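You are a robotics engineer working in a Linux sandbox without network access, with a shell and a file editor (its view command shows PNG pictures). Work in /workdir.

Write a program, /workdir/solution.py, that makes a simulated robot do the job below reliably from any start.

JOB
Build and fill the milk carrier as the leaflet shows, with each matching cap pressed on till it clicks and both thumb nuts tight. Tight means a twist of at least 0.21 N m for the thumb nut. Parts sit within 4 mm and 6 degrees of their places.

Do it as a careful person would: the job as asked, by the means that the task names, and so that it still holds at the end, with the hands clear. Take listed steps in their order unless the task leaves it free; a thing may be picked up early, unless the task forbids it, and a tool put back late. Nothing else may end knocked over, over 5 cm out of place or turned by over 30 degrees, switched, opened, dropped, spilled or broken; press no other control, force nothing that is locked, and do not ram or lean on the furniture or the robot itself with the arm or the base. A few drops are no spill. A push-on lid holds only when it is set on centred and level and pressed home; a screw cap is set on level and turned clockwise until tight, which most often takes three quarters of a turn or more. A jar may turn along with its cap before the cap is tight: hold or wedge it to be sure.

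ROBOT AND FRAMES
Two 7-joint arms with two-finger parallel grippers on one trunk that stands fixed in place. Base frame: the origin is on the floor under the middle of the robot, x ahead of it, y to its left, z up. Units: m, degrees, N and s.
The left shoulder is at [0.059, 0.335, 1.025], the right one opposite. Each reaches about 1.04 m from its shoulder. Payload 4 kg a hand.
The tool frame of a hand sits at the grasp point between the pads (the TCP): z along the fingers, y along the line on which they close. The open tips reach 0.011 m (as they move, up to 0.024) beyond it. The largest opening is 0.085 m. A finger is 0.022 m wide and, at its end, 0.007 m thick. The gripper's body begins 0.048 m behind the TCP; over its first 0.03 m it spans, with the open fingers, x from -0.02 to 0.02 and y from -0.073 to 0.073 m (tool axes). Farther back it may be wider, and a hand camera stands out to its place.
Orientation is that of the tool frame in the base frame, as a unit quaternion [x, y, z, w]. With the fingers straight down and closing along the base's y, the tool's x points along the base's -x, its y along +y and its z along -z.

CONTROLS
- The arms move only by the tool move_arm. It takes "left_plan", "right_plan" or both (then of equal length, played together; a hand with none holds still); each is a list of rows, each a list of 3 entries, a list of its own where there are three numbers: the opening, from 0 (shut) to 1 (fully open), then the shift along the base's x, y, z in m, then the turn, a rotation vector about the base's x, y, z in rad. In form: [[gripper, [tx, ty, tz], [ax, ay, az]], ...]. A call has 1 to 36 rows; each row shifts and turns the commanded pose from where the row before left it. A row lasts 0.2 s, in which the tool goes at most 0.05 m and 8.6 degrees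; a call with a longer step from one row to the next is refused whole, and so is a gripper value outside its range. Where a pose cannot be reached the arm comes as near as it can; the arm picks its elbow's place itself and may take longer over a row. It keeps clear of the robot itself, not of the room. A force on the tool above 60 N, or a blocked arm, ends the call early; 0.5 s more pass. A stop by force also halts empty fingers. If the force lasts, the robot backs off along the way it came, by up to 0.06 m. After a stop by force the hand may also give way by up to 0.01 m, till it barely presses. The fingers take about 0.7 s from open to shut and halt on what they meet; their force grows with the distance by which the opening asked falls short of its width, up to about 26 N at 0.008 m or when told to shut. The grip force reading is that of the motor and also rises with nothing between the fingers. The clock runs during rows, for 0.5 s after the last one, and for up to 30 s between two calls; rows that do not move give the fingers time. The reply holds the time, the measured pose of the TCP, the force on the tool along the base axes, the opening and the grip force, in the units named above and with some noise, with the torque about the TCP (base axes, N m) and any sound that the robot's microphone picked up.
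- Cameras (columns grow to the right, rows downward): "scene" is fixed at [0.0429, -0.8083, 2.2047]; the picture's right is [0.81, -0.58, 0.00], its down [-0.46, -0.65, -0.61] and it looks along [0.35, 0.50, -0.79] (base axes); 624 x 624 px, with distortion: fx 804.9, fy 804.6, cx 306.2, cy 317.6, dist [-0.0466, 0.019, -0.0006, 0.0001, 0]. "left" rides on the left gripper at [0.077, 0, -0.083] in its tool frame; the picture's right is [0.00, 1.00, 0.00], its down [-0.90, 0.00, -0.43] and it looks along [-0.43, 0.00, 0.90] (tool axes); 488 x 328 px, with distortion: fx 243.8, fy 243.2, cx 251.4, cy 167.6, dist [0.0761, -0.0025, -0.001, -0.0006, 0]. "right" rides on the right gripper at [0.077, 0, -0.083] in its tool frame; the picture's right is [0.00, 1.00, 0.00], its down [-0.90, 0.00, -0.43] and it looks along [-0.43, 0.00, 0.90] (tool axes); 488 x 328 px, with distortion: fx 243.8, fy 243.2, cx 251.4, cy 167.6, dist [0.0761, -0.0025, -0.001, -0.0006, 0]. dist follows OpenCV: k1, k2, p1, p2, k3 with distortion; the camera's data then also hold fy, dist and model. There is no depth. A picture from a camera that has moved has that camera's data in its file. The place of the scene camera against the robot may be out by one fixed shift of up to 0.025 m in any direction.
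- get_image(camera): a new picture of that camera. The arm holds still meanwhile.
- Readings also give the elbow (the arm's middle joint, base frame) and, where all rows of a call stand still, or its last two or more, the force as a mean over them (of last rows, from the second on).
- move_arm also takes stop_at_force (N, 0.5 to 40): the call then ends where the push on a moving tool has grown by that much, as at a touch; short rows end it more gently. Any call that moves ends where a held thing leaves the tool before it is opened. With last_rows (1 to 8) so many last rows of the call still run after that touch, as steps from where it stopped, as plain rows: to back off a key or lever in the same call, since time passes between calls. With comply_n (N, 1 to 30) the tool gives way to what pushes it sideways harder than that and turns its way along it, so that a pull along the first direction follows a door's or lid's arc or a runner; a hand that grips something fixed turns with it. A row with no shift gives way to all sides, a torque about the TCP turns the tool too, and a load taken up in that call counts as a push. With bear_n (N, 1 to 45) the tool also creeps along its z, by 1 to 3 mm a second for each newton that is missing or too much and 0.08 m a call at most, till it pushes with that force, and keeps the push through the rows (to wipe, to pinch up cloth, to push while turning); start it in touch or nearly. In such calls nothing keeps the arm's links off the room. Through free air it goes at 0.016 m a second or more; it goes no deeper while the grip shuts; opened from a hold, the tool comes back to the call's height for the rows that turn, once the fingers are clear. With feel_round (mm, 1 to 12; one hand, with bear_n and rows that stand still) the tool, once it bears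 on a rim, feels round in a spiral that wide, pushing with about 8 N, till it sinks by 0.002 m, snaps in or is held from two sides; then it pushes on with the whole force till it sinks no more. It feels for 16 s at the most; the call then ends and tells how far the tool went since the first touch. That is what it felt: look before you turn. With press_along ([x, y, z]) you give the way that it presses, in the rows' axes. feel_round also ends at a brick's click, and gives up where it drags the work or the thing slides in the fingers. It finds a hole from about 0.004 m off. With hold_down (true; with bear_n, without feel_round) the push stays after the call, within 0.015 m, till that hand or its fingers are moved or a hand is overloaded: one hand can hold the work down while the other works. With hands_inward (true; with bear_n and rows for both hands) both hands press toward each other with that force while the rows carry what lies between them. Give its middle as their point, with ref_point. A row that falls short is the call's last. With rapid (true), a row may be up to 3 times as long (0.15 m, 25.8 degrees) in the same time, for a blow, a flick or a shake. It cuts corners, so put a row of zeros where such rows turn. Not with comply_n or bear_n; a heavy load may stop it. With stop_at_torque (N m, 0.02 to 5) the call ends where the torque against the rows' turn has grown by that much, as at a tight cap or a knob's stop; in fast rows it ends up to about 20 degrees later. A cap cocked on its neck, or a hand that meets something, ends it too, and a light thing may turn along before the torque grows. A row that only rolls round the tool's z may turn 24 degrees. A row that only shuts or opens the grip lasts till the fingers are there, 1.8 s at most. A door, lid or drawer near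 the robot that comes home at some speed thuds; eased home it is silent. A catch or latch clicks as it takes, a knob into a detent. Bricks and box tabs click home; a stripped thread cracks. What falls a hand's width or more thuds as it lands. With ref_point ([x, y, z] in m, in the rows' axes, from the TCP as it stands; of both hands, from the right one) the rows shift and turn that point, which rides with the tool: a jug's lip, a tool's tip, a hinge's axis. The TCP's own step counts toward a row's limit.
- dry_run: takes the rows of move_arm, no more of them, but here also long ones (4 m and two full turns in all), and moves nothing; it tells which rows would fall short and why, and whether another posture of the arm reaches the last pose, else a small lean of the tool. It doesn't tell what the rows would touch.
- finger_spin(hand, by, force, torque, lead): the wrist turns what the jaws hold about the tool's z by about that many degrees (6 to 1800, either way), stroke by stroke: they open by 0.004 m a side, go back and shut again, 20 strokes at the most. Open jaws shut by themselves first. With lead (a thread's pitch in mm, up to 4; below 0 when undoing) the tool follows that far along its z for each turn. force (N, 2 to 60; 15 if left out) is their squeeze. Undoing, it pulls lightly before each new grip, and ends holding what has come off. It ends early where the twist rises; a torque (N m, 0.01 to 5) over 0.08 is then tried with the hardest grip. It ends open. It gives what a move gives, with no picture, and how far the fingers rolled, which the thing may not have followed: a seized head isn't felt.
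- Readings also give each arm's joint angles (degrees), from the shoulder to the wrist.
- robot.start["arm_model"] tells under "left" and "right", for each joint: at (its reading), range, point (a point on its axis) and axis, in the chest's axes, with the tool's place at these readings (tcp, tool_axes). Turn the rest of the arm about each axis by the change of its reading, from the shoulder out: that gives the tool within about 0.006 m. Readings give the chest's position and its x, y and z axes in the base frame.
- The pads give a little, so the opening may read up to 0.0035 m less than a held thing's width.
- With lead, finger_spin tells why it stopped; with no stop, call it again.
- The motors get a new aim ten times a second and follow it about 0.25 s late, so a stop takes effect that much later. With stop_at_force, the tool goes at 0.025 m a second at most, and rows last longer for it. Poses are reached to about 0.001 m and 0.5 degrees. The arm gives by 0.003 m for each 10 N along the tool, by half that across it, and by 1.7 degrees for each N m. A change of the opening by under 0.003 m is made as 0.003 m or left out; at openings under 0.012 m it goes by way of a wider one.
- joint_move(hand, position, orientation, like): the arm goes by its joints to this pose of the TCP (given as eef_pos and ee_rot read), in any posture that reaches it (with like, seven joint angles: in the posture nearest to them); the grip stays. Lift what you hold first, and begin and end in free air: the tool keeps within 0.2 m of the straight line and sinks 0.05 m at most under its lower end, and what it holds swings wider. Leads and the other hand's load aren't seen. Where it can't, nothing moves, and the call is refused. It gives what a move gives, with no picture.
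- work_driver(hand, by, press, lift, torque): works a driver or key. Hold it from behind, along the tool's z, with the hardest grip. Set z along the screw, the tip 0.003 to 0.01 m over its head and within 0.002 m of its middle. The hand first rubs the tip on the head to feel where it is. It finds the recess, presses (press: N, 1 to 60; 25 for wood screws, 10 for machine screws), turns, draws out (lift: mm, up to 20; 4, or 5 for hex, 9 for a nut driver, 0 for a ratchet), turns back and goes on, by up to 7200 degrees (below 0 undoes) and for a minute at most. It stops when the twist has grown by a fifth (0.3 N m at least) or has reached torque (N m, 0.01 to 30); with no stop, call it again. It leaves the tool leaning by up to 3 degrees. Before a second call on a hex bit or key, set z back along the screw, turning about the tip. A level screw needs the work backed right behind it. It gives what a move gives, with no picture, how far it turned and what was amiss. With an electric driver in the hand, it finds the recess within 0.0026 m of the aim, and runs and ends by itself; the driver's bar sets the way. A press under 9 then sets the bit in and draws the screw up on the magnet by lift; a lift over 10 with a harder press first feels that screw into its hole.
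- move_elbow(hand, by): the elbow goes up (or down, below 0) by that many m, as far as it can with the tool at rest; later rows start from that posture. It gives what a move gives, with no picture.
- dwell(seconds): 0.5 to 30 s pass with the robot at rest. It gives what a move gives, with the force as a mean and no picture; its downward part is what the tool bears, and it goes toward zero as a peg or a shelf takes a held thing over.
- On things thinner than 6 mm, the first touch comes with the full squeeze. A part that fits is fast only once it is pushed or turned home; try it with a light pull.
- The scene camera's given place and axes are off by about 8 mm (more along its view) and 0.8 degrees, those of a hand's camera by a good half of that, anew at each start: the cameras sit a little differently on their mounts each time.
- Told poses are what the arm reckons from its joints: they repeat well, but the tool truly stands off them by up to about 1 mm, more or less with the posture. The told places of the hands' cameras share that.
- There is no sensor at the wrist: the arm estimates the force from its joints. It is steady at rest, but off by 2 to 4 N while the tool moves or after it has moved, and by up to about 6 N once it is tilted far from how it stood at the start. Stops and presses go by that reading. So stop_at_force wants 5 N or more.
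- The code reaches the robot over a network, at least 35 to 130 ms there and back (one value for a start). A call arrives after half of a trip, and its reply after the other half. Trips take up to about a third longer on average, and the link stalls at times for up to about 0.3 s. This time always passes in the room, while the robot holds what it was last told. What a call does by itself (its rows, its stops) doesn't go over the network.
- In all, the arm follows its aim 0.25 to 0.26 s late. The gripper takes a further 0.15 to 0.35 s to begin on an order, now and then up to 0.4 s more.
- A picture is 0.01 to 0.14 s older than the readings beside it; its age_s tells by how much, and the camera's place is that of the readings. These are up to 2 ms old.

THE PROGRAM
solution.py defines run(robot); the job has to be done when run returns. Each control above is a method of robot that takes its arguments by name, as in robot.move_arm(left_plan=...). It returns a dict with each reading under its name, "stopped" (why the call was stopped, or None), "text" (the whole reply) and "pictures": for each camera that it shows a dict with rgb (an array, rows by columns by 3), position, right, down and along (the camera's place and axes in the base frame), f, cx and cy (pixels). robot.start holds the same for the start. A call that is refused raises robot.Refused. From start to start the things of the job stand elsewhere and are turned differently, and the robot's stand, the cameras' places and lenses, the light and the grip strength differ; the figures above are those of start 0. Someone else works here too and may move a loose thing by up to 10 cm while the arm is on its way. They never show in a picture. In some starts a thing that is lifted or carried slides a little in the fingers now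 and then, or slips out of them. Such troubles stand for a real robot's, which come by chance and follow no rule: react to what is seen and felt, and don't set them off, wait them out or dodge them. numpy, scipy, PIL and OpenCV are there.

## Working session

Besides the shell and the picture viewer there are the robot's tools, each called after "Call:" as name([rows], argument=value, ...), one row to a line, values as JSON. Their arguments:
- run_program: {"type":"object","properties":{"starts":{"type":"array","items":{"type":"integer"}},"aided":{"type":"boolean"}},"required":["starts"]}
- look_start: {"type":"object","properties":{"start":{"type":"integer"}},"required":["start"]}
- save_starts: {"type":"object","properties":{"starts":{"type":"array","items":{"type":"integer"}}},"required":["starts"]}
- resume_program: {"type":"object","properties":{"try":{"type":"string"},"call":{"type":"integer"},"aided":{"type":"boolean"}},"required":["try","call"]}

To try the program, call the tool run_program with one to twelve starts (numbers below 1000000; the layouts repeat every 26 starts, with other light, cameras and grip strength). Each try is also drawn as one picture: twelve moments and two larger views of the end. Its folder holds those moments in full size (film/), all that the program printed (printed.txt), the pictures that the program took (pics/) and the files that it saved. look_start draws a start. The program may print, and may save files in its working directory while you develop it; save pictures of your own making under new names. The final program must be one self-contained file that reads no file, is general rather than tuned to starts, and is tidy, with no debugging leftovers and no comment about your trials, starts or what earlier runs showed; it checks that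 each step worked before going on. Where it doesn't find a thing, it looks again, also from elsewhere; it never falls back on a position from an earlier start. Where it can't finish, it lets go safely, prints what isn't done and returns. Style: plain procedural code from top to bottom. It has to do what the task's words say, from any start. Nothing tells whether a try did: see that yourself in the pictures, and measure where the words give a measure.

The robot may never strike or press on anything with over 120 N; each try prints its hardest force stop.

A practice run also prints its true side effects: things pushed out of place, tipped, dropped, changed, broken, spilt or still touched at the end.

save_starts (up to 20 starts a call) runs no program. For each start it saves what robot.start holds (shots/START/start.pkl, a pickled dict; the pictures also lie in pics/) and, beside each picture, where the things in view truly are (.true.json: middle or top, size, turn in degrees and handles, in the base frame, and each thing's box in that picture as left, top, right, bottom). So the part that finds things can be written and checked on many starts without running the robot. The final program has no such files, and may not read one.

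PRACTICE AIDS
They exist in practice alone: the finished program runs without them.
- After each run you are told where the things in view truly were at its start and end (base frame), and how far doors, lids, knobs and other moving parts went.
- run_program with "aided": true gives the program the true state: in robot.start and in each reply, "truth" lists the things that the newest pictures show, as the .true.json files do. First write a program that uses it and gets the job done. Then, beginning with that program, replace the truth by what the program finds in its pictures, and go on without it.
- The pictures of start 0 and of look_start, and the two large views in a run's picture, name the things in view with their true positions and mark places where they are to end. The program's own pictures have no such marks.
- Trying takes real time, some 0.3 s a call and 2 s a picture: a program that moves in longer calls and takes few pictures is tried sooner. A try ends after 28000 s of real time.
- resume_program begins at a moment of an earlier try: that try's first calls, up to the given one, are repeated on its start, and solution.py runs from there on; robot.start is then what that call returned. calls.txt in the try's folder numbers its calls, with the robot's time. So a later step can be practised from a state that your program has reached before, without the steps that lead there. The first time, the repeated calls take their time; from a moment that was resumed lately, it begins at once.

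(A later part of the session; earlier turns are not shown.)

```bash
cd /workdir; ls; ls dev; wc -l src/*.py; cat src/a_base.py
```

```text
bak
dev
pics
runs
shots
solution.py
src
start0
__pycache__
b1.py
b2.py
b3.py
b4.py
c1.py
c2.py
cal0.pkl
data.py
e1.py
e10.py
e11.py
e12.py
e13.py
e14.py
e15.py
e16.py
e17.py
e18.py
e19.py
e2.py
e20.py
e21.py
e22.py
e23.py
e24.py
e25.py
e26.py
e27.py
e28.py
e29.py
e3.py
e4.py
e5.py
e6.py
e7.py
e8.py
e9.py
ed.py
f2.py
f3.py
fd.py
fd.sh
fe.py
feas.py
fit.py
head.py
hooks.py
inject.py
k1.py
kin.py
lg.sh
lib.py
m1.png
m2.png
make.py
mont.py
off.py
ov.py
p1.py
p2.py
raw.py
resume.txt
routes.py
sets.py
show.py
sim.py
sim2.sh
sim3.py
slid.py
survey_data.py
t1.py
t2.py
t3.py
vis.py
wrapper.py
x1.py
x2.py
x3.py
x4.py
x5.py
   336 src/a_base.py
   238 src/b_models.py
   331 src/c_vision.py
   260 src/c_wvision2.py
   320 src/d_plan.py
   318 src/e_look.py
   438 src/f_handle.py
   262 src/g_build.py
  2503 total
"""Build the milk carrier, fill it, cap the bottles and screw the handle on.

Things are modelled as boxes and edges. Colours find them, their edges give their exact
places, and every move is checked against the boxes before it is made.
Lengths are in metres and angles in radians. A "frame" is a 4 x 4 pose. A "pose" of a hand is
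(x, y, z, twist, lean about x, lean about y), where twist is the heading of its camera side.
"""
import itertools
from collections import namedtuple

import cv2
import numpy as np
from scipy.optimize import least_squares
from scipy.sparse import csr_matrix
from scipy.sparse.csgraph import dijkstra
from scipy.spatial import cKDTree
from scipy.spatial.transform import Rotation

DEG = np.pi / 180
TABLE = 0.74
SIDES = ("left", "right")
DOWN = np.diag([1.0, -1.0, -1.0])
UP = np.array([0, 0, 1.0, 0, 0, 0])
NOTHING = np.zeros((0, 4, 4))
WIDEST = 0.085
WRIST, UPPER_ARM, FOREARM = 0.3097, 0.4208, 0.3143
CAMERA_AT = np.array([0.077, 0.0, -0.083])
CAMERA_AXES = np.array([[0, 1, 0], [-0.9027, 0, -0.4303], [-0.4303, 0, 0.9027]]).T

DICE = np.random.default_rng(1)
STATE = {}   # the robot and its last reply
HANDS = {}   # for each hand: shoulder, aim, opening, camera mount, what it holds and how
THINGS = {}  # for each thing found: its kind and its frame


class Trouble(Exception):
    """A step could not be done."""


class Blocked(Trouble):
    """There is no clear way to a pose."""


class Dropped(Trouble):
    """A thing has left the fingers; the arguments are its name and the hand."""


# ---------------------------------------------------------------- geometry

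def frame(x=0.0, y=0.0, z=0.0, yaw=0.0, tilt=(0.0, 0.0)):
    result = np.eye(4)
    result[:3, :3] = cv2.Rodrigues(np.array([0.0, 0.0, yaw]))[0] @ cv2.Rodrigues(np.array([*tilt, 0.0], float))[0]
    result[:3, 3] = x, y, z
    return result


def random_frames(places):
    result = np.tile(np.eye(4), (len(places), 1, 1))
    result[:, :3, :3], result[:, :3, 3] = Rotation.from_quat(DICE.normal(size=(len(places), 4))).as_matrix(), places
    return result


def placed(where, points):
    return np.asarray(points) @ where[:3, :3].T + where[:3, 3]


def yaw_of(where):
    return np.arctan2(where[1, 0], where[0, 0])


def wrapped(angle, period=2 * np.pi):
    return (angle + period / 2) % period - period / 2


def unit(vectors):
    return vectors / (np.linalg.norm(vectors, axis=-1, keepdims=True) + 1e-12)


def box(x0, x1, y0, y1, z0, z1):
    """A box as a matrix whose columns are its three half axes and its middle."""
    result = np.diag([abs(x1 - x0) / 2, abs(y1 - y0) / 2, abs(z1 - z0) / 2, 1.0])
    result[:3, 3] = (x0 + x1) / 2, (y0 + y1) / 2, (z0 + z1) / 2
    return result


def beam(start, end, across):
    """A box from start to end with the half axis `across` and a third one of across[3]."""
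    result = np.eye(4)
    along = (np.array(end) - start) / 2
    result[:3] = np.column_stack([along, across[:3], unit(np.cross(along, across[:3])) * across[3], along + start])
    return result


def cylinder(radius, z0, z1):
    return [frame(yaw=k * 45 * DEG) @ box(-0.96 * radius, 0.96 * radius, -0.4 * radius, 0.4 * radius, z0, z1)
            for k in range(4)]


def gaps(moving, fixed, far=0.03):
    """For each set of boxes in `moving`, its least distance from the `fixed` boxes, up to `far`."""
    result = np.full(len(moving), far)
    if not len(fixed):
        return result
    apart = np.abs(moving[:, :, None, :3, 3] - fixed[:, :3, 3])
    apart -= np.abs(moving[:, :, None, :3, :3]).sum(-1) + np.abs(fixed[:, :3, :3]).sum(-1)
    k, i, j = np.nonzero(apart.max(-1) < far)
    a, b = moving[k, i, :3], fixed[j, :3]
    rows_a, rows_b = a[:, :, :3].transpose(0, 2, 1), b[:, :, :3].transpose(0, 2, 1)
    crossed = np.cross(unit(rows_a)[:, :, None], unit(rows_b)[:, None]).reshape(-1, 9, 3)
    axes = unit(np.concatenate([rows_a, rows_b, crossed + 1e-9], 1))
    gap = np.abs(axes @ (a - b)[:, :, 3:])[..., 0] - np.abs(axes @ a[:, :, :3]).sum(2) - np.abs(axes @ b[:, :, :3]).sum(2)
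    np.minimum.at(result, k, gap.max(1))
    return result


def clear_of(points, boxes):
    """How far each point lies outside all the boxes."""
    result = np.ones(len(points))
    for each in boxes:
        result = np.minimum(result, (np.abs((points - each[:3, 3]) @ unit(each[:3, :3].T).T) - np.linalg.norm(each[:3, :3], axis=0)).max(1))
    return result


def lowest_of(boxes):
    return (boxes[..., 2, 3] - np.abs(boxes[..., 2, :3]).sum(-1)).min(-1)


def hidden(eye, points, boxes, slack=0.0015):
    """Which points a box hides from the eye."""
    if not len(boxes):
        return np.zeros(len(points), bool)
    inverse = np.linalg.inv(boxes)
    start = inverse[:, :3, :3] @ eye + inverse[:, :3, 3]
    step = np.einsum("bij,pj->pbi", inverse[:, :3, :3], points - eye) + 1e-12
    near, far = (-np.sign(step) - start) / step, (np.sign(step) - start) / step
    through = np.minimum(far.min(2), 1) - np.maximum(near.max(2), 0)
    return through.max(1) * np.linalg.norm(points - eye, axis=1) > slack


# ---------------------------------------------------------------- the hands

def tip_of(opening):
    """How far the finger tips reach beyond the TCP."""
    return np.sqrt(0.0602 ** 2 - (opening / 2 - 0.0047) ** 2) - 0.0358


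def hand_boxes(opening):
    tip, half, swing = tip_of(opening), opening / 2, 0.8 * (1 - opening / WIDEST) - 0.119
    boxes = [box(-0.02, 0.02, -0.045, 0.045, -0.08, -0.048), box(-0.0375, 0.0375, -0.044, 0.044, -0.14, -0.075),
             box(-0.056, -0.03, -0.025, 0.025, -0.118, -0.08), box(0.03, 0.1, -0.016, 0.016, -0.118, -0.08),
             box(-0.047, 0.083, -0.047, 0.047, -0.175, -0.133), box(-0.046, 0.046, -0.046, 0.046, -0.36, -0.175)]
    for s in (-1, 1):
        knuckle = np.array([0, s * (0.0306 + 0.0317 * np.cos(swing)), -0.083 + 0.0317 * np.sin(swing)])
        boxes += [box(-0.011, 0.011, s * half, s * (half + 0.008), tip - 0.038, tip),
                  box(-0.009, 0.009, s * half, s * (half + 0.0145), tip - 0.038, tip - 0.008),
                  box(-0.0195, 0.0195, s * (half + 0.001), s * (half + 0.031), tip - 0.06, tip - 0.038),
                  beam([0, s * (half + 0.025), tip - 0.048], knuckle, [0.0195, 0, 0, 0.0075]),
                  box(-0.0195, 0.0195, s * 0.03, knuckle[1] + s * 0.0075, -0.095, knuckle[2] + 0.007)]
    return np.array(boxes)


def frames_of(poses):
    poses = np.atleast_2d(poses)
    result = np.tile(np.eye(4), (len(poses), 1, 1))
    turn = Rotation.from_rotvec(poses[:, 3:4] * [0, 0, 1]) * Rotation.from_rotvec(poses[:, [4, 5, 5]] * [1, 1, 0])
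    result[:, :3, :3] = turn.as_matrix() @ DOWN
    result[:, :3, 3] = poses[:, :3]
    return result


def frame_of(pose):
    return frames_of(pose)[0]


def azimuth(side, point):
    away = np.asarray(point)[..., :2] - HANDS[side]["shoulder"][:2]
    return np.arctan2(away[..., 1], away[..., 0])


def poses_of(side, frames, twist_near=None):
    """The poses for tool frames, with the twist that keeps the last joint nearest to its middle."""
    frames = np.reshape(frames, (-1, 4, 4))
    turn = Rotation.from_matrix(frames[:, :3, :3] @ DOWN)
    near = azimuth(side, frames[:, :3, 3] - WRIST * frames[:, :3, 2]) if twist_near is None else twist_near
    twist = near + wrapped(2 * np.arctan2(*turn.as_quat().T[2:]) - near)
    lean = (Rotation.from_rotvec(-twist[:, None] * [0, 0, 1]) * turn).as_rotvec()
    return np.column_stack([frames[:, :3, 3], twist, lean[:, :2]])


def pose_of(side, where, twist_near=None):
    return poses_of(side, where, twist_near)[0]


def other(side):
    return SIDES[side == "left"]


def parking(side):
    heading = HANDS[side]["heading"]
    return np.array([*(HANDS[side]["shoulder"][:2] + 0.41 * np.array([np.cos(heading), np.sin(heading)])), 1.04, heading, 0, 0])


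def limits(side, poses):
    """With the elbow on top, the margins of the wrist's distance from the shoulder and from the parked hand, of the upper arm's rise and of the wrist's bend and roll."""
    poses = np.atleast_2d(poses)
    frames = frames_of(poses)
    across, along = frames[:, :3, 0], frames[:, :3, 2]
    wrist = frames[:, :3, 3] - WRIST * along
    line = wrist - HANDS[side]["shoulder"]
    distance = np.linalg.norm(line, axis=1)
    line = unit(line)
    cosine = np.clip((distance ** 2 + FOREARM ** 2 - UPPER_ARM ** 2) / (2 * distance * FOREARM), -1, 1)[:, None]
    forearm = cosine * line - np.sqrt(1 - cosine ** 2) * unit([0, 0, 1] - line * line[:, 2:])
    bend = np.arccos(np.clip((forearm * along).sum(1), -1, 1))
    rough = poses[:, 3] - azimuth(side, wrist)
    roll = rough + wrapped(np.arctan2((np.cross(across, forearm) * along).sum(1), (across * forearm).sum(1)) - rough)
    upper = distance[:, None] * line - FOREARM * forearm
    rise = np.arctan2(upper[:, 2], (upper[:, :2] * unit(line[:, :2])).sum(1))
    parked = np.linalg.norm(wrist[:, :2] - parking(other(side))[:2], axis=1)
    return np.array([0.727 - distance, distance - 0.35, parked - 0.24, 0.2 * (83 * DEG - rise),
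                     0.2 * (113 * DEG - bend), 0.2 * (bend - 18 * DEG), 0.2 * (167 * DEG - np.abs(roll))])


def reach(side, poses):
    """How far inside the arm's easy reach the poses lie; below zero they lie outside it."""
    return limits(side, poses).min(0)


def between(poses, step=0.045, turn=8 * DEG):
    """The poses after the first one, with as many put between them as the steps need."""
    result = []
    for a, b in zip(poses[:-1], poses[1:]):
        count = int(max(1, np.ceil(np.linalg.norm((b - a)[:3]) / step - 1e-6), np.ceil(np.linalg.norm((b - a)[3:]) / turn - 1e-6)))
        while count > 1 and turned(np.linspace(a, b, count + 1)).max() > turn:
            count += 1
        result.extend(np.linspace(a, b, count + 1)[1:])
    return np.array(result)


def gone(poses):
    """The length of the way up to each pose, with turns counted as the way of a point on a part's rim."""
    return np.concatenate([[0], np.cumsum(np.linalg.norm(np.diff(poses, axis=0) * [1, 1, 1, 0.15, 0.15, 0.15], axis=1))])


def evenly(poses, step):
    """Poses at even steps along the way through these, after the first one, starting and ending gently."""
    way = gone(poses)
    times = np.linspace(0, 1, int(way[-1] / step) + 4)
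    speeds = np.minimum(np.minimum(times[1:], 1 - times[:-1]) * len(times), 3)
    return np.column_stack([np.interp(np.cumsum(speeds) / speeds.sum() * way[-1], way, values) for values in np.transpose(poses)])


def turns(poses):
    axes = frames_of(poses)[:, :3, :3]
    return Rotation.from_matrix(axes[1:] @ axes[:-1].transpose(0, 2, 1)).as_rotvec()


def turned(poses):
    return np.linalg.norm(turns(poses), axis=1)


def tool(side):
    """The tool frame as the arm last read it."""
    reply = STATE["reply"]
    result = np.eye(4)
    result[:3, :3] = Rotation.from_quat(reply[side + "_ee_rot"]).as_matrix()
    result[:3, 3] = reply[side + "_eef_pos"]
    return result


def reading(side, name):
    return np.array(STATE["reply"][side + "_" + name], float)


def read_pose(side):
    roll = HANDS[side]["roll sign"] * reading(side, "joint angles")[6] * DEG
    where = tool(side)
    return pose_of(side, where, azimuth(side, where[:3, 3] - WRIST * where[:3, 2]) + roll)


def begin(robot):
    STATE.clear()
    THINGS.clear()
    STATE.update(robot=robot, reply=robot.start, clicks=0, misses=0)
    chest = np.array(robot.start["chest axes"], float)
    for side in SIDES:
        model = robot.start["arm_model"][side]
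        HANDS[side] = {"shoulder": robot.start["chest position"] + np.array(model["point"][1]) @ chest,
                       "roll sign": -np.sign(np.dot(model["axis"][6], model["tool_axes"][2])),
                       "opening": WIDEST, "mount": np.zeros(6), "holds": None, "hold": None, "grip": np.eye(4)}
        HANDS[side]["aim"] = read_pose(side)
        HANDS[side]["heading"] = azimuth(side, HANDS[side]["aim"])


def rows_for(side, path):
    """The arm takes rows to four decimals, so they are rounded in such a way that the errors don't add up."""
    grip = float(np.clip(HANDS[side]["opening"] / WIDEST, 0, 1))
    sums = np.hstack([path[:, :3], np.cumsum(np.vstack([np.zeros(3), turns(path)]), axis=0)])
    return [[grip, row[:3], row[3:]] for row in np.diff(sums.round(4), axis=0).round(4).tolist()]


def take_reply(reply):
    STATE["reply"] = reply
    STATE["clicks"] += "snap" in str(reply.get("heard"))
    for side, hand in HANDS.items():
        if hand["holds"]:
            THINGS[hand["holds"]]["at"] = tool(side) @ hand["grip"]
    return reply


def play(paths, **options):
    """Lead each hand along its path of poses. Returns why the arms were stopped, or None."""
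    plans = {side: rows_for(side, path) for side, path in paths.items()}
    for first in range(0, max(map(len, plans.values())), 36):
        stopped = take_reply(STATE["robot"].move_arm(**{side + "_plan": rows[first:first + 36] for side, rows in plans.items()}, **options))["stopped"]
        if stopped:
            break
    for side, path in paths.items():
        error = pose_of(side, tool(side), path[-1, 3]) - path[-1]
        if not stopped and "bear_n" not in options and (np.abs(error).max() > 0.04 or np.linalg.norm(error[:3]) > 0.007):
            stopped = "fell short"
        if stopped and "row's line" in stopped:
            line = np.vstack([path[0], between(path, 0.0002, 0.2 * DEG)])
            HANDS[side]["aim"] = line[np.argmin(np.linalg.norm((line - path[-1] - error) * [1, 1, 1, 0.03, 0.03, 0.03], axis=1))]
        else:
            HANDS[side]["aim"] = read_pose(side) if stopped or "bear_n" in options else path[-1]
    return stopped


def move(side, *poses, step=0.045, turn=8 * DEG, rest=0, opening=None, **options):
    """Go through the poses in straight lines and rest for some rows. Returns why the arm was stopped, or None."""
    hand = HANDS[side]
    if opening is not None:
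        hand["opening"] = opening
    path = np.array([hand["aim"], *between([hand["aim"], *poses], step, turn)])
    return play({side: np.concatenate([path, np.tile(path[-1], (rest if poses else max(rest, 1), 1))])}, **options)
```

```bash
cd /workdir; cat src/e_look.py; cat dev/kin.py
```

```text
# ---------------------------------------------------------------- going places and looking

def is_held(side):
    return -0.005 < reading(side, "opening") - HANDS[side]["hold"].width < 0.008 and reading(side, "opening") > 0.002


def check_held(side):
    name = HANDS[side]["holds"]
    if name and not is_held(side):
        HANDS[side]["holds"] = None
        raise Dropped(name, side)


def elbow_room(side):
    return -placed(np.linalg.inv(STATE["wall"]), reading(side, "elbow"))[1]


def mind_elbow(side):
    """Raise an elbow that has swung out toward the wall."""
    shoulder = HANDS[side]["shoulder"]
    sideways = unit(np.cross([0, 0, 1], backed(tool(side), WRIST)[:3, 3] - shoulder))
    if elbow_room(side) < 0.12 and (reading(side, "elbow") - shoulder) @ sideways * (sideways @ STATE["wall"][:3, 1]) > 0.02:
        take_reply(STATE["robot"].move_elbow(hand=side, by=0.1))


def follow(side, path):
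    """Go along the path, in shorter stretches the nearer the elbow is to the wall. Returns why the arm was stopped, or None."""
    hand, stopped = HANDS[side], None
    while len(path) and not stopped:
        count = int(np.clip((elbow_room(side) - 0.07) / (0.012 if hand["holds"] else 0.025), 2, 36))
        stopped, path = play({side: np.vstack([hand["aim"], path[:count]])}), path[count:]
        check_held(side)
        mind_elbow(side)
    return stopped


def path_to(side, goal):
    """The steps to a pose: brisk ones for an empty hand, short ones for a loaded hand, so that a thing that slips isn't flung."""
    hand = HANDS[side]
    if not hand["holds"]:
        return between([hand["aim"], *np.repeat(route(side, goal), 2, axis=0)])
    corners = low_route(side, goal) if gone([hand["aim"], goal] * (1 - UP))[-1] > 0.04 else None
    return evenly(np.array([hand["aim"], *route(side, goal)]) if corners is None else corners, 0.016)


def go(side, goal, opening=None):
    """Travel to a pose through free air."""
    if opening is not None:
        HANDS[side]["opening"] = opening
    for _ in range(3):
        stopped = follow(side, path_to(side, goal))
        if not stopped:
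            if not HANDS[side]["holds"]:
                HANDS[side]["aim"] = goal + 0.3 * (pose_of(side, tool(side), goal[3]) - goal)
            return
        move(side, within_reach(side, HANDS[side]["aim"] + 0.02 * UP), step=0.01)
    raise Trouble(f"the {side} arm was held up: {stopped}")


def choose_parking(table):
    """Let the arms wait well apart, the left one as near the wall as is safe."""
    spare = -placed(np.linalg.inv(table), HANDS["left"]["shoulder"])[1] - 0.21
    HANDS["left"]["heading"] = yaw_of(table) + np.clip(spare / 0.41, -12 * DEG, 20 * DEG)
    HANDS["right"]["heading"] = yaw_of(table) - 20 * DEG


def park(side):
    if np.abs(HANDS[side]["aim"] - parking(side)).max() > 0.02:
        go(side, parking(side))


def travel(side, goal, opening=None):
    park(other(side))
    go(side, goal, opening)


def viewpoint(side, target, distance, heading, roll, lean, above):
    """The pose nearest to the wanted one from which a hand's camera has the target so far above its middle, and how far off it is."""
    options = np.array(list(itertools.product(np.arange(0, 0.2, 0.025), np.array([0, -30, 30, -60, 60]) * DEG,
                                              np.array([0, -45, 45, -90, 90]) * DEG, np.arange(-30, 41, 5) * DEG)))
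    frames = np.tile(np.eye(4), (len(options), 1, 1))
    frames[:, :3, :3] = Rotation.from_euler("ZYZ", [heading, -lean, roll] + options[:, [1, 3, 2]] * [1, -1, 1]).as_matrix() @ DOWN
    eyes = target - (distance + options[:, :1]) * (frames[:, :3, :3] @ CAMERA_AXES @ [0, -np.sin(above), np.cos(above)])
    frames[:, :3, 3] = eyes - frames[:, :3, :3] @ CAMERA_AT
    poses, costs = poses_of(side, frames), np.abs(options) @ [6, 1, 1, 1.5]
    outline, fixed = outline_of(side), boxes_but(HANDS[side]["holds"])
    good = (reach(side, poses) > 0.004) & (lowest(poses, outline) > STATE["ceiling"])
    for i in sorted(np.flatnonzero(good), key=costs.__getitem__)[:300]:
        if room(poses[i], outline, fixed)[0] > 0.025:
            return poses[i], costs[i]
    return None, np.inf


def watch(target, distance, heading=None, roll=0.0, lean=26 * DEG, sides=None, above=0.0):
    """A list with a view of the target from the hand that does it best; empty if none can."""
    options = []
    for side in sides or STATE["sides"]:
        pose, cost = viewpoint(side, target, distance, azimuth(side, target) if heading is None else heading, roll, lean, above)
        options.append((cost + np.linalg.norm(target - HANDS[side]["shoulder"]), side, pose))
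    _, side, pose = min(options, key=lambda option: option[0])
    if pose is None:
        return []
    try:
        travel(side, pose, None if HANDS[side]["holds"] else 0.0)
    except Blocked:
        return []
    return [snap(side)]


def look_around(target, distance):
    """Views of the target from five sides, clear of the fingers."""
    side = by_distance(target, STATE["sides"])[0]
    return [view for heading, lean in np.array([(0, 14), (90, -17), (0, 43), (-90, -17), (0, -15)]) * DEG
            for view in watch(target, distance, azimuth(side, target) + heading, lean=lean, above=12 * DEG)]


def look_over_table(roll):
    return [view for y, x in itertools.product((-0.12, -0.4, -0.7, -0.95), (0.12, 0.35))
            for view in watch(placed(THINGS["table"]["at"], [x, y, 0]), 0.4, roll=roll)]


def by_distance(point, sides=SIDES):
    return sorted(sides, key=lambda side: np.linalg.norm(point[:3] - HANDS[side]["shoulder"]))


def learn_grey(views):
    for side in {view["camera"] for view in views}:
        STATE[side + " grey"] = table_grey([view for view in views if view["camera"] == side])
    for view in views:
        view.pop("colours", None)


def scene_middle():
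    """The frame on the table at which the scene camera is aimed, with x away from the robot."""
    scene = STATE["robot"].start["pictures"]["scene"]
    position, along = np.array(scene["position"]), np.array(scene["along"])
    middle = position + along * (TABLE - position[2]) / along[2]
    return frame(*middle, np.arctan2(middle[1], middle[0]))


def find_floor():
    """Look where the scene camera is aimed, and then around there, for the carrier's floor."""
    ahead, views = scene_middle(), []
    for offset in ((0, 0), (-0.05, -0.15), (-0.05, 0.15), (0.1, 0), (0, -0.3)):
        target = placed(ahead, [*offset, 0])
        views += watch(target, 0.45, sides=by_distance(target)[:1])
        found = search("floor", 1, views[-2:], target, 0.4, span=0.012, least=1.2, step=0.01)
        if found:
            flip = abs(wrapped(yaw_of(found[0]) - yaw_of(ahead))) > np.pi / 2
            add_thing("floor", "floor", found[0] @ frame(yaw=np.pi * flip))
            return views
    raise Trouble("the carrier's floor was not found")


def find_fixed(of_kind, views, middle, radius, **options):
    """Find a large thing, with more views of where it should be if these don't show it."""
    for distance, roll in ((0.45, 0), (0.5, 40 * DEG), (0.5, -40 * DEG), (None, None)):
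        found = search(of_kind, 1, views, middle, radius, span=0.012, least=0.85, **options)
        if found:
            return add_thing(of_kind, of_kind, found[0])
        views += watch(middle, distance, roll=roll) if distance else []
    raise Trouble(f"the {of_kind} was not found")


def find_loose(views):
    """Add the loose things that are still missing and that the views show. Returns whether all are known."""
    middle = placed(THINGS["table"]["at"], [0.25, -0.55, 0])
    for of_kind, count in LOOSE.items():
        missing = [name for name in (f"{of_kind} {k + 1}" for k in range(count)) if name not in THINGS]
        for name, where in zip(missing, search(of_kind, len(missing), views, middle, 0.62, least=1.35) if missing else []):
            add_thing(name, of_kind, where)
            if of_kind in ("bottle", "cap"):
                paint = THINGS[name]["paint"] = paint_of(name, views)
                if not paint or sum(THINGS[each]["paint"] == paint for each in named(of_kind)) > 2:
                    del THINGS[name]
    return sum(thing["kind"] in LOOSE for thing in THINGS.values()) == sum(LOOSE.values())


def complete(views):
    """Look over the table from more sides until all the loose things are known."""
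    for roll in (50 * DEG, -50 * DEG, None):
        if find_loose(views):
            return
        views += look_over_table(roll) if roll else []
    raise Trouble("some of the parts were not found")


def survey():
    """Find the floor, the rack and the furniture, and learn how the hands' cameras sit. Until it is seen, the wall is taken to be near."""
    THINGS.clear()
    STATE.update(ceiling=TABLE + 0.25, sides=SIDES, wall=frame(*HANDS["left"]["shoulder"], yaw_of(scene_middle())) @ frame(y=0.15))
    for side in SIDES:
        move(side, np.array([*HANDS[side]["aim"][:2], 1.04, *HANDS[side]["aim"][3:]]), parking(side), opening=0.0)
    views = find_floor()
    middle = THINGS["floor"]["at"][:3, 3]
    add_thing("table", "table", frame(*middle[:2], TABLE, yaw_of(STATE["wall"])) @ frame(-0.2, 0.5))
    STATE["sides"] = [side for side in SIDES if np.linalg.norm(middle - HANDS[side]["shoulder"]) < 0.92] or by_distance(middle)[:1]
    for side, (roll, lean) in itertools.product(STATE["sides"], ((-80, 15), (0, 26), (80, 15))):
        views += watch(middle, 0.36, roll=roll * DEG, lean=lean * DEG, sides=[side])
    views = [view for view in views if view["camera"] in STATE["sides"]]
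    learn_grey(views)
    calibrate(views)
    find_fixed("rack", views, middle, 0.45, step=0.008)
    for name, of_kind, y, z in RACK:
        add_thing(name, of_kind, THINGS["rack"]["at"] @ frame(0, y, z), "rack")
    away = THINGS["rack"]["at"][:3, 3] - middle
    ahead = frame(*middle[:2], TABLE, np.arctan2(-away[0], away[1]))
    for y in (0.12, 0.36):
        views += watch(placed(ahead, [-0.1, y, 0]), 0.45, yaw_of(ahead))
    find_fixed("table", views, placed(ahead, [-0.22, 0.58, 0]), 0.25, step=0.012, yaws=yaw_of(ahead) + np.arange(-24, 25, 1.5) * DEG)
    table = STATE["wall"] = THINGS["table"]["at"]
    choose_parking(table)
    for x, y, lean in ((0.14, -0.12, 26), (0.3, -0.15, 35), (0.3, -0.5, 35), (0.1, -0.6, 26), (0.3, -0.85, 35), (0.1, -0.9, 26)):
        views += watch(placed(table, [x, y, 0]), 0.45, yaw_of(table), lean=lean * DEG)
    learn_grey(views)
    find_fixed("leaflet", views, placed(ahead, [0.22, 0, 0]), 0.25, step=0.008, yaws=yaw_of(table) + np.arange(-30, 31, 2) * DEG)
    align("rack", views, 0.003)
    STATE.update(ceiling=CRUISE, survey=views)
    complete(views)


def has_left(name, views):
    """Whether the views show neither a loose thing's colour nor its edges at its place."""
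    model, where = model_of(name), THINGS[name]["at"]
    hits, shown = probe(views, [cover_map(view, movables([name])) for view in views], model["probes"][model["probes"][:, 3] == model["probes"][0, 3]],
                        np.array([[*where[:3, 3], yaw_of(where)]]), not model["symmetry"])
    return np.mean(shown > 0) > 0.75 and hits.sum() < 0.3 * shown.sum() and not locate(name, views, (0.004,))


def search_colours(name, views, radius):
    """Look for a loose thing on the table around its last place. Returns whether it was found."""
    thing = THINGS.pop(name)
    for where in search(thing["kind"], 2, views, thing["at"][:3, 3], radius, least=1.35):
        THINGS[name] = dict(thing, at=where)
        if "paint" not in thing or paint_of(name, views) == thing["paint"]:
            return True
    THINGS[name] = thing
    return False


def look_for(name, middle, radius):
    """Look at a place from all sides for a part that may lie any way, and at what it may have pushed. Returns whether it is there."""
    of_kind = THINGS[name]["kind"]
    STATE["ceiling"] = CRUISE + 0.06 * (of_kind == "end board")
    views = look_around(middle, 0.24 if of_kind in ("cap", "nut") else 0.3)
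    STATE["ceiling"] = CRUISE
    if len(views) < 2 or not examine(name, views, middle, radius):
        return False
    for each in neighbours(name, 0.02):
        locate(THINGS[each]["on"] or each, views)
    return True


def neighbours(name, distance):
    """The parts near a thing that are not yet in the carrier."""
    return [each for each, thing in THINGS.items() if each != name and thing["kind"] in SEATS and thing["on"] != "floor"
            and gaps(boxes_of([name])[None], boxes_of([each]), distance)[0] < distance]


def middle_of(name):
    return (THINGS[name]["at"] @ heart_of(name))[:3, 3]


def places_to_look(name):
    """Where a lost part may be, and how far around: below its last place, then wherever its colour shows on the table."""
    below, views = (middle_of(name) + [*middle_of(name)[:2], TABLE]) / 2, []
    yield below, 0.16
    for roll in (0, 60 * DEG):
        views += look_over_table(roll)
        for place in coloured_patches(name, views, below):
            yield place, 0.1


def find_fallen(name):
    """Find a part however it lies. If it is off the middle of the views, it is looked at once more."""
    THINGS[name]["doubts"] += 1
    for middle, radius in places_to_look(name):
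        if look_for(name, middle, radius) and (np.linalg.norm(middle_of(name) - middle) < 0.07 or look_for(name, middle_of(name), 0.08)):
            return
    raise Trouble(f"the {THINGS[name]['kind']} was not found again")


def find_again(name):
    """Look for a thing that isn't where it was. A loose one that stood upright has most likely been moved a little."""
    middle, views, thing = np.array([*THINGS[name]["at"][:2, 3], TABLE]), [], THINGS[name]
    if name in ("floor", "rack"):
        for rolls, radius, turn in (((0,), 0.03, 15), ((60, -60), 0.12, 35)):
            views = [view for roll in rolls for view in watch(middle, 0.42, roll=roll * DEG)]
            if search_edges(name, views, radius, turn * DEG):
                return
        raise Trouble(f"the {name} was not found again")
    for roll in (0, 60) if thing["kind"] in LOOSE and not thing["doubts"] and not is_astray(name) else ():
        views += watch(middle, 0.31, roll=roll * DEG)
        if search_colours(name, views, 0.15):
            THINGS[name]["doubts"] = 1
            return
    find_fallen(name)


def refresh(views):
    """Find the loose things again that the views show to have left their places. Returns whether there were any."""
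    before = {name: THINGS[name]["at"] for name in loose_things()}
    gone = [name for name in before if has_left(name, views)]
    for name in gone:
        find_again(name)
    return any(np.linalg.norm((THINGS[name]["at"] - before[name])[:3, 3]) > 0.005 for name in gone)


def locate(name, views, spans=(0.003, 0.012)):
    """Take a thing's exact place from the views. Returns whether they show it there."""
    before = THINGS[name]["at"]
    for span in spans:
        if align(name, views, span)[0] > 0.5:
            return True
        set_frame(name, before)
    return False
def linkage(side, angles):
    model, where, lines = STATE["robot"].start["arm_model"][side], STATE["chest"], []
    for point, axis, turn in zip(np.array(model["point"]), unit(np.array(model["axis"])), (angles - np.array(model["at"])) * DEG):
        lines.append([placed(where, point), where[:3, :3] @ axis])
        where = where @ frame(*point) @ moved(np.eye(4), [0, 0, 0, *(axis * turn)]) @ frame(*-point)
    t = frame(*model["tcp"]); t[:3, :3] = Rotation.from_matrix(np.array(model["tool_axes"]).T).as_matrix()
    points, axes = np.transpose(lines, (1, 0, 2))
    return where @ t, points, axes
def jac(side, q):
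    T,p,a=linkage(side,q);return T,p,np.vstack([np.cross(a,T[:3,3]-p).T,a.T])
def err6(T,goal): return np.concatenate([(goal-T)[:3,3],cv2.Rodrigues(goal[:3,:3]@T[:3,:3].T)[0][:,0]])
def swivel(side,q):
    T,p,a=linkage(side,q);line=unit(p[5]-p[1]);up=unit([0,0,1]-line*line[2]);e=p[3]-p[1]
    return np.degrees(np.arctan2(e@np.cross(up,line),e@up))
def with_swivel(side,q,want):
    q=np.array(q,float);goal=linkage(side,q)[0]
    for _ in range(200):
        T,p,J=jac(side,q);n=np.linalg.svd(J)[2][-1];s=swivel(side,q);d=(swivel(side,q+0.1*n)-s)/0.1
        if abs(want-s)<0.2 and np.abs(err6(T,goal)).max()<1e-4: break
        q=q+np.degrees(np.linalg.pinv(J)@err6(T,goal))+n*np.clip((want-s)/d,-3,3)
    return q
def set_chest(start):
    STATE['chest']=frame(*start['chest position']);STATE['chest'][:3,:3]=np.array(start['chest axes']).T
```

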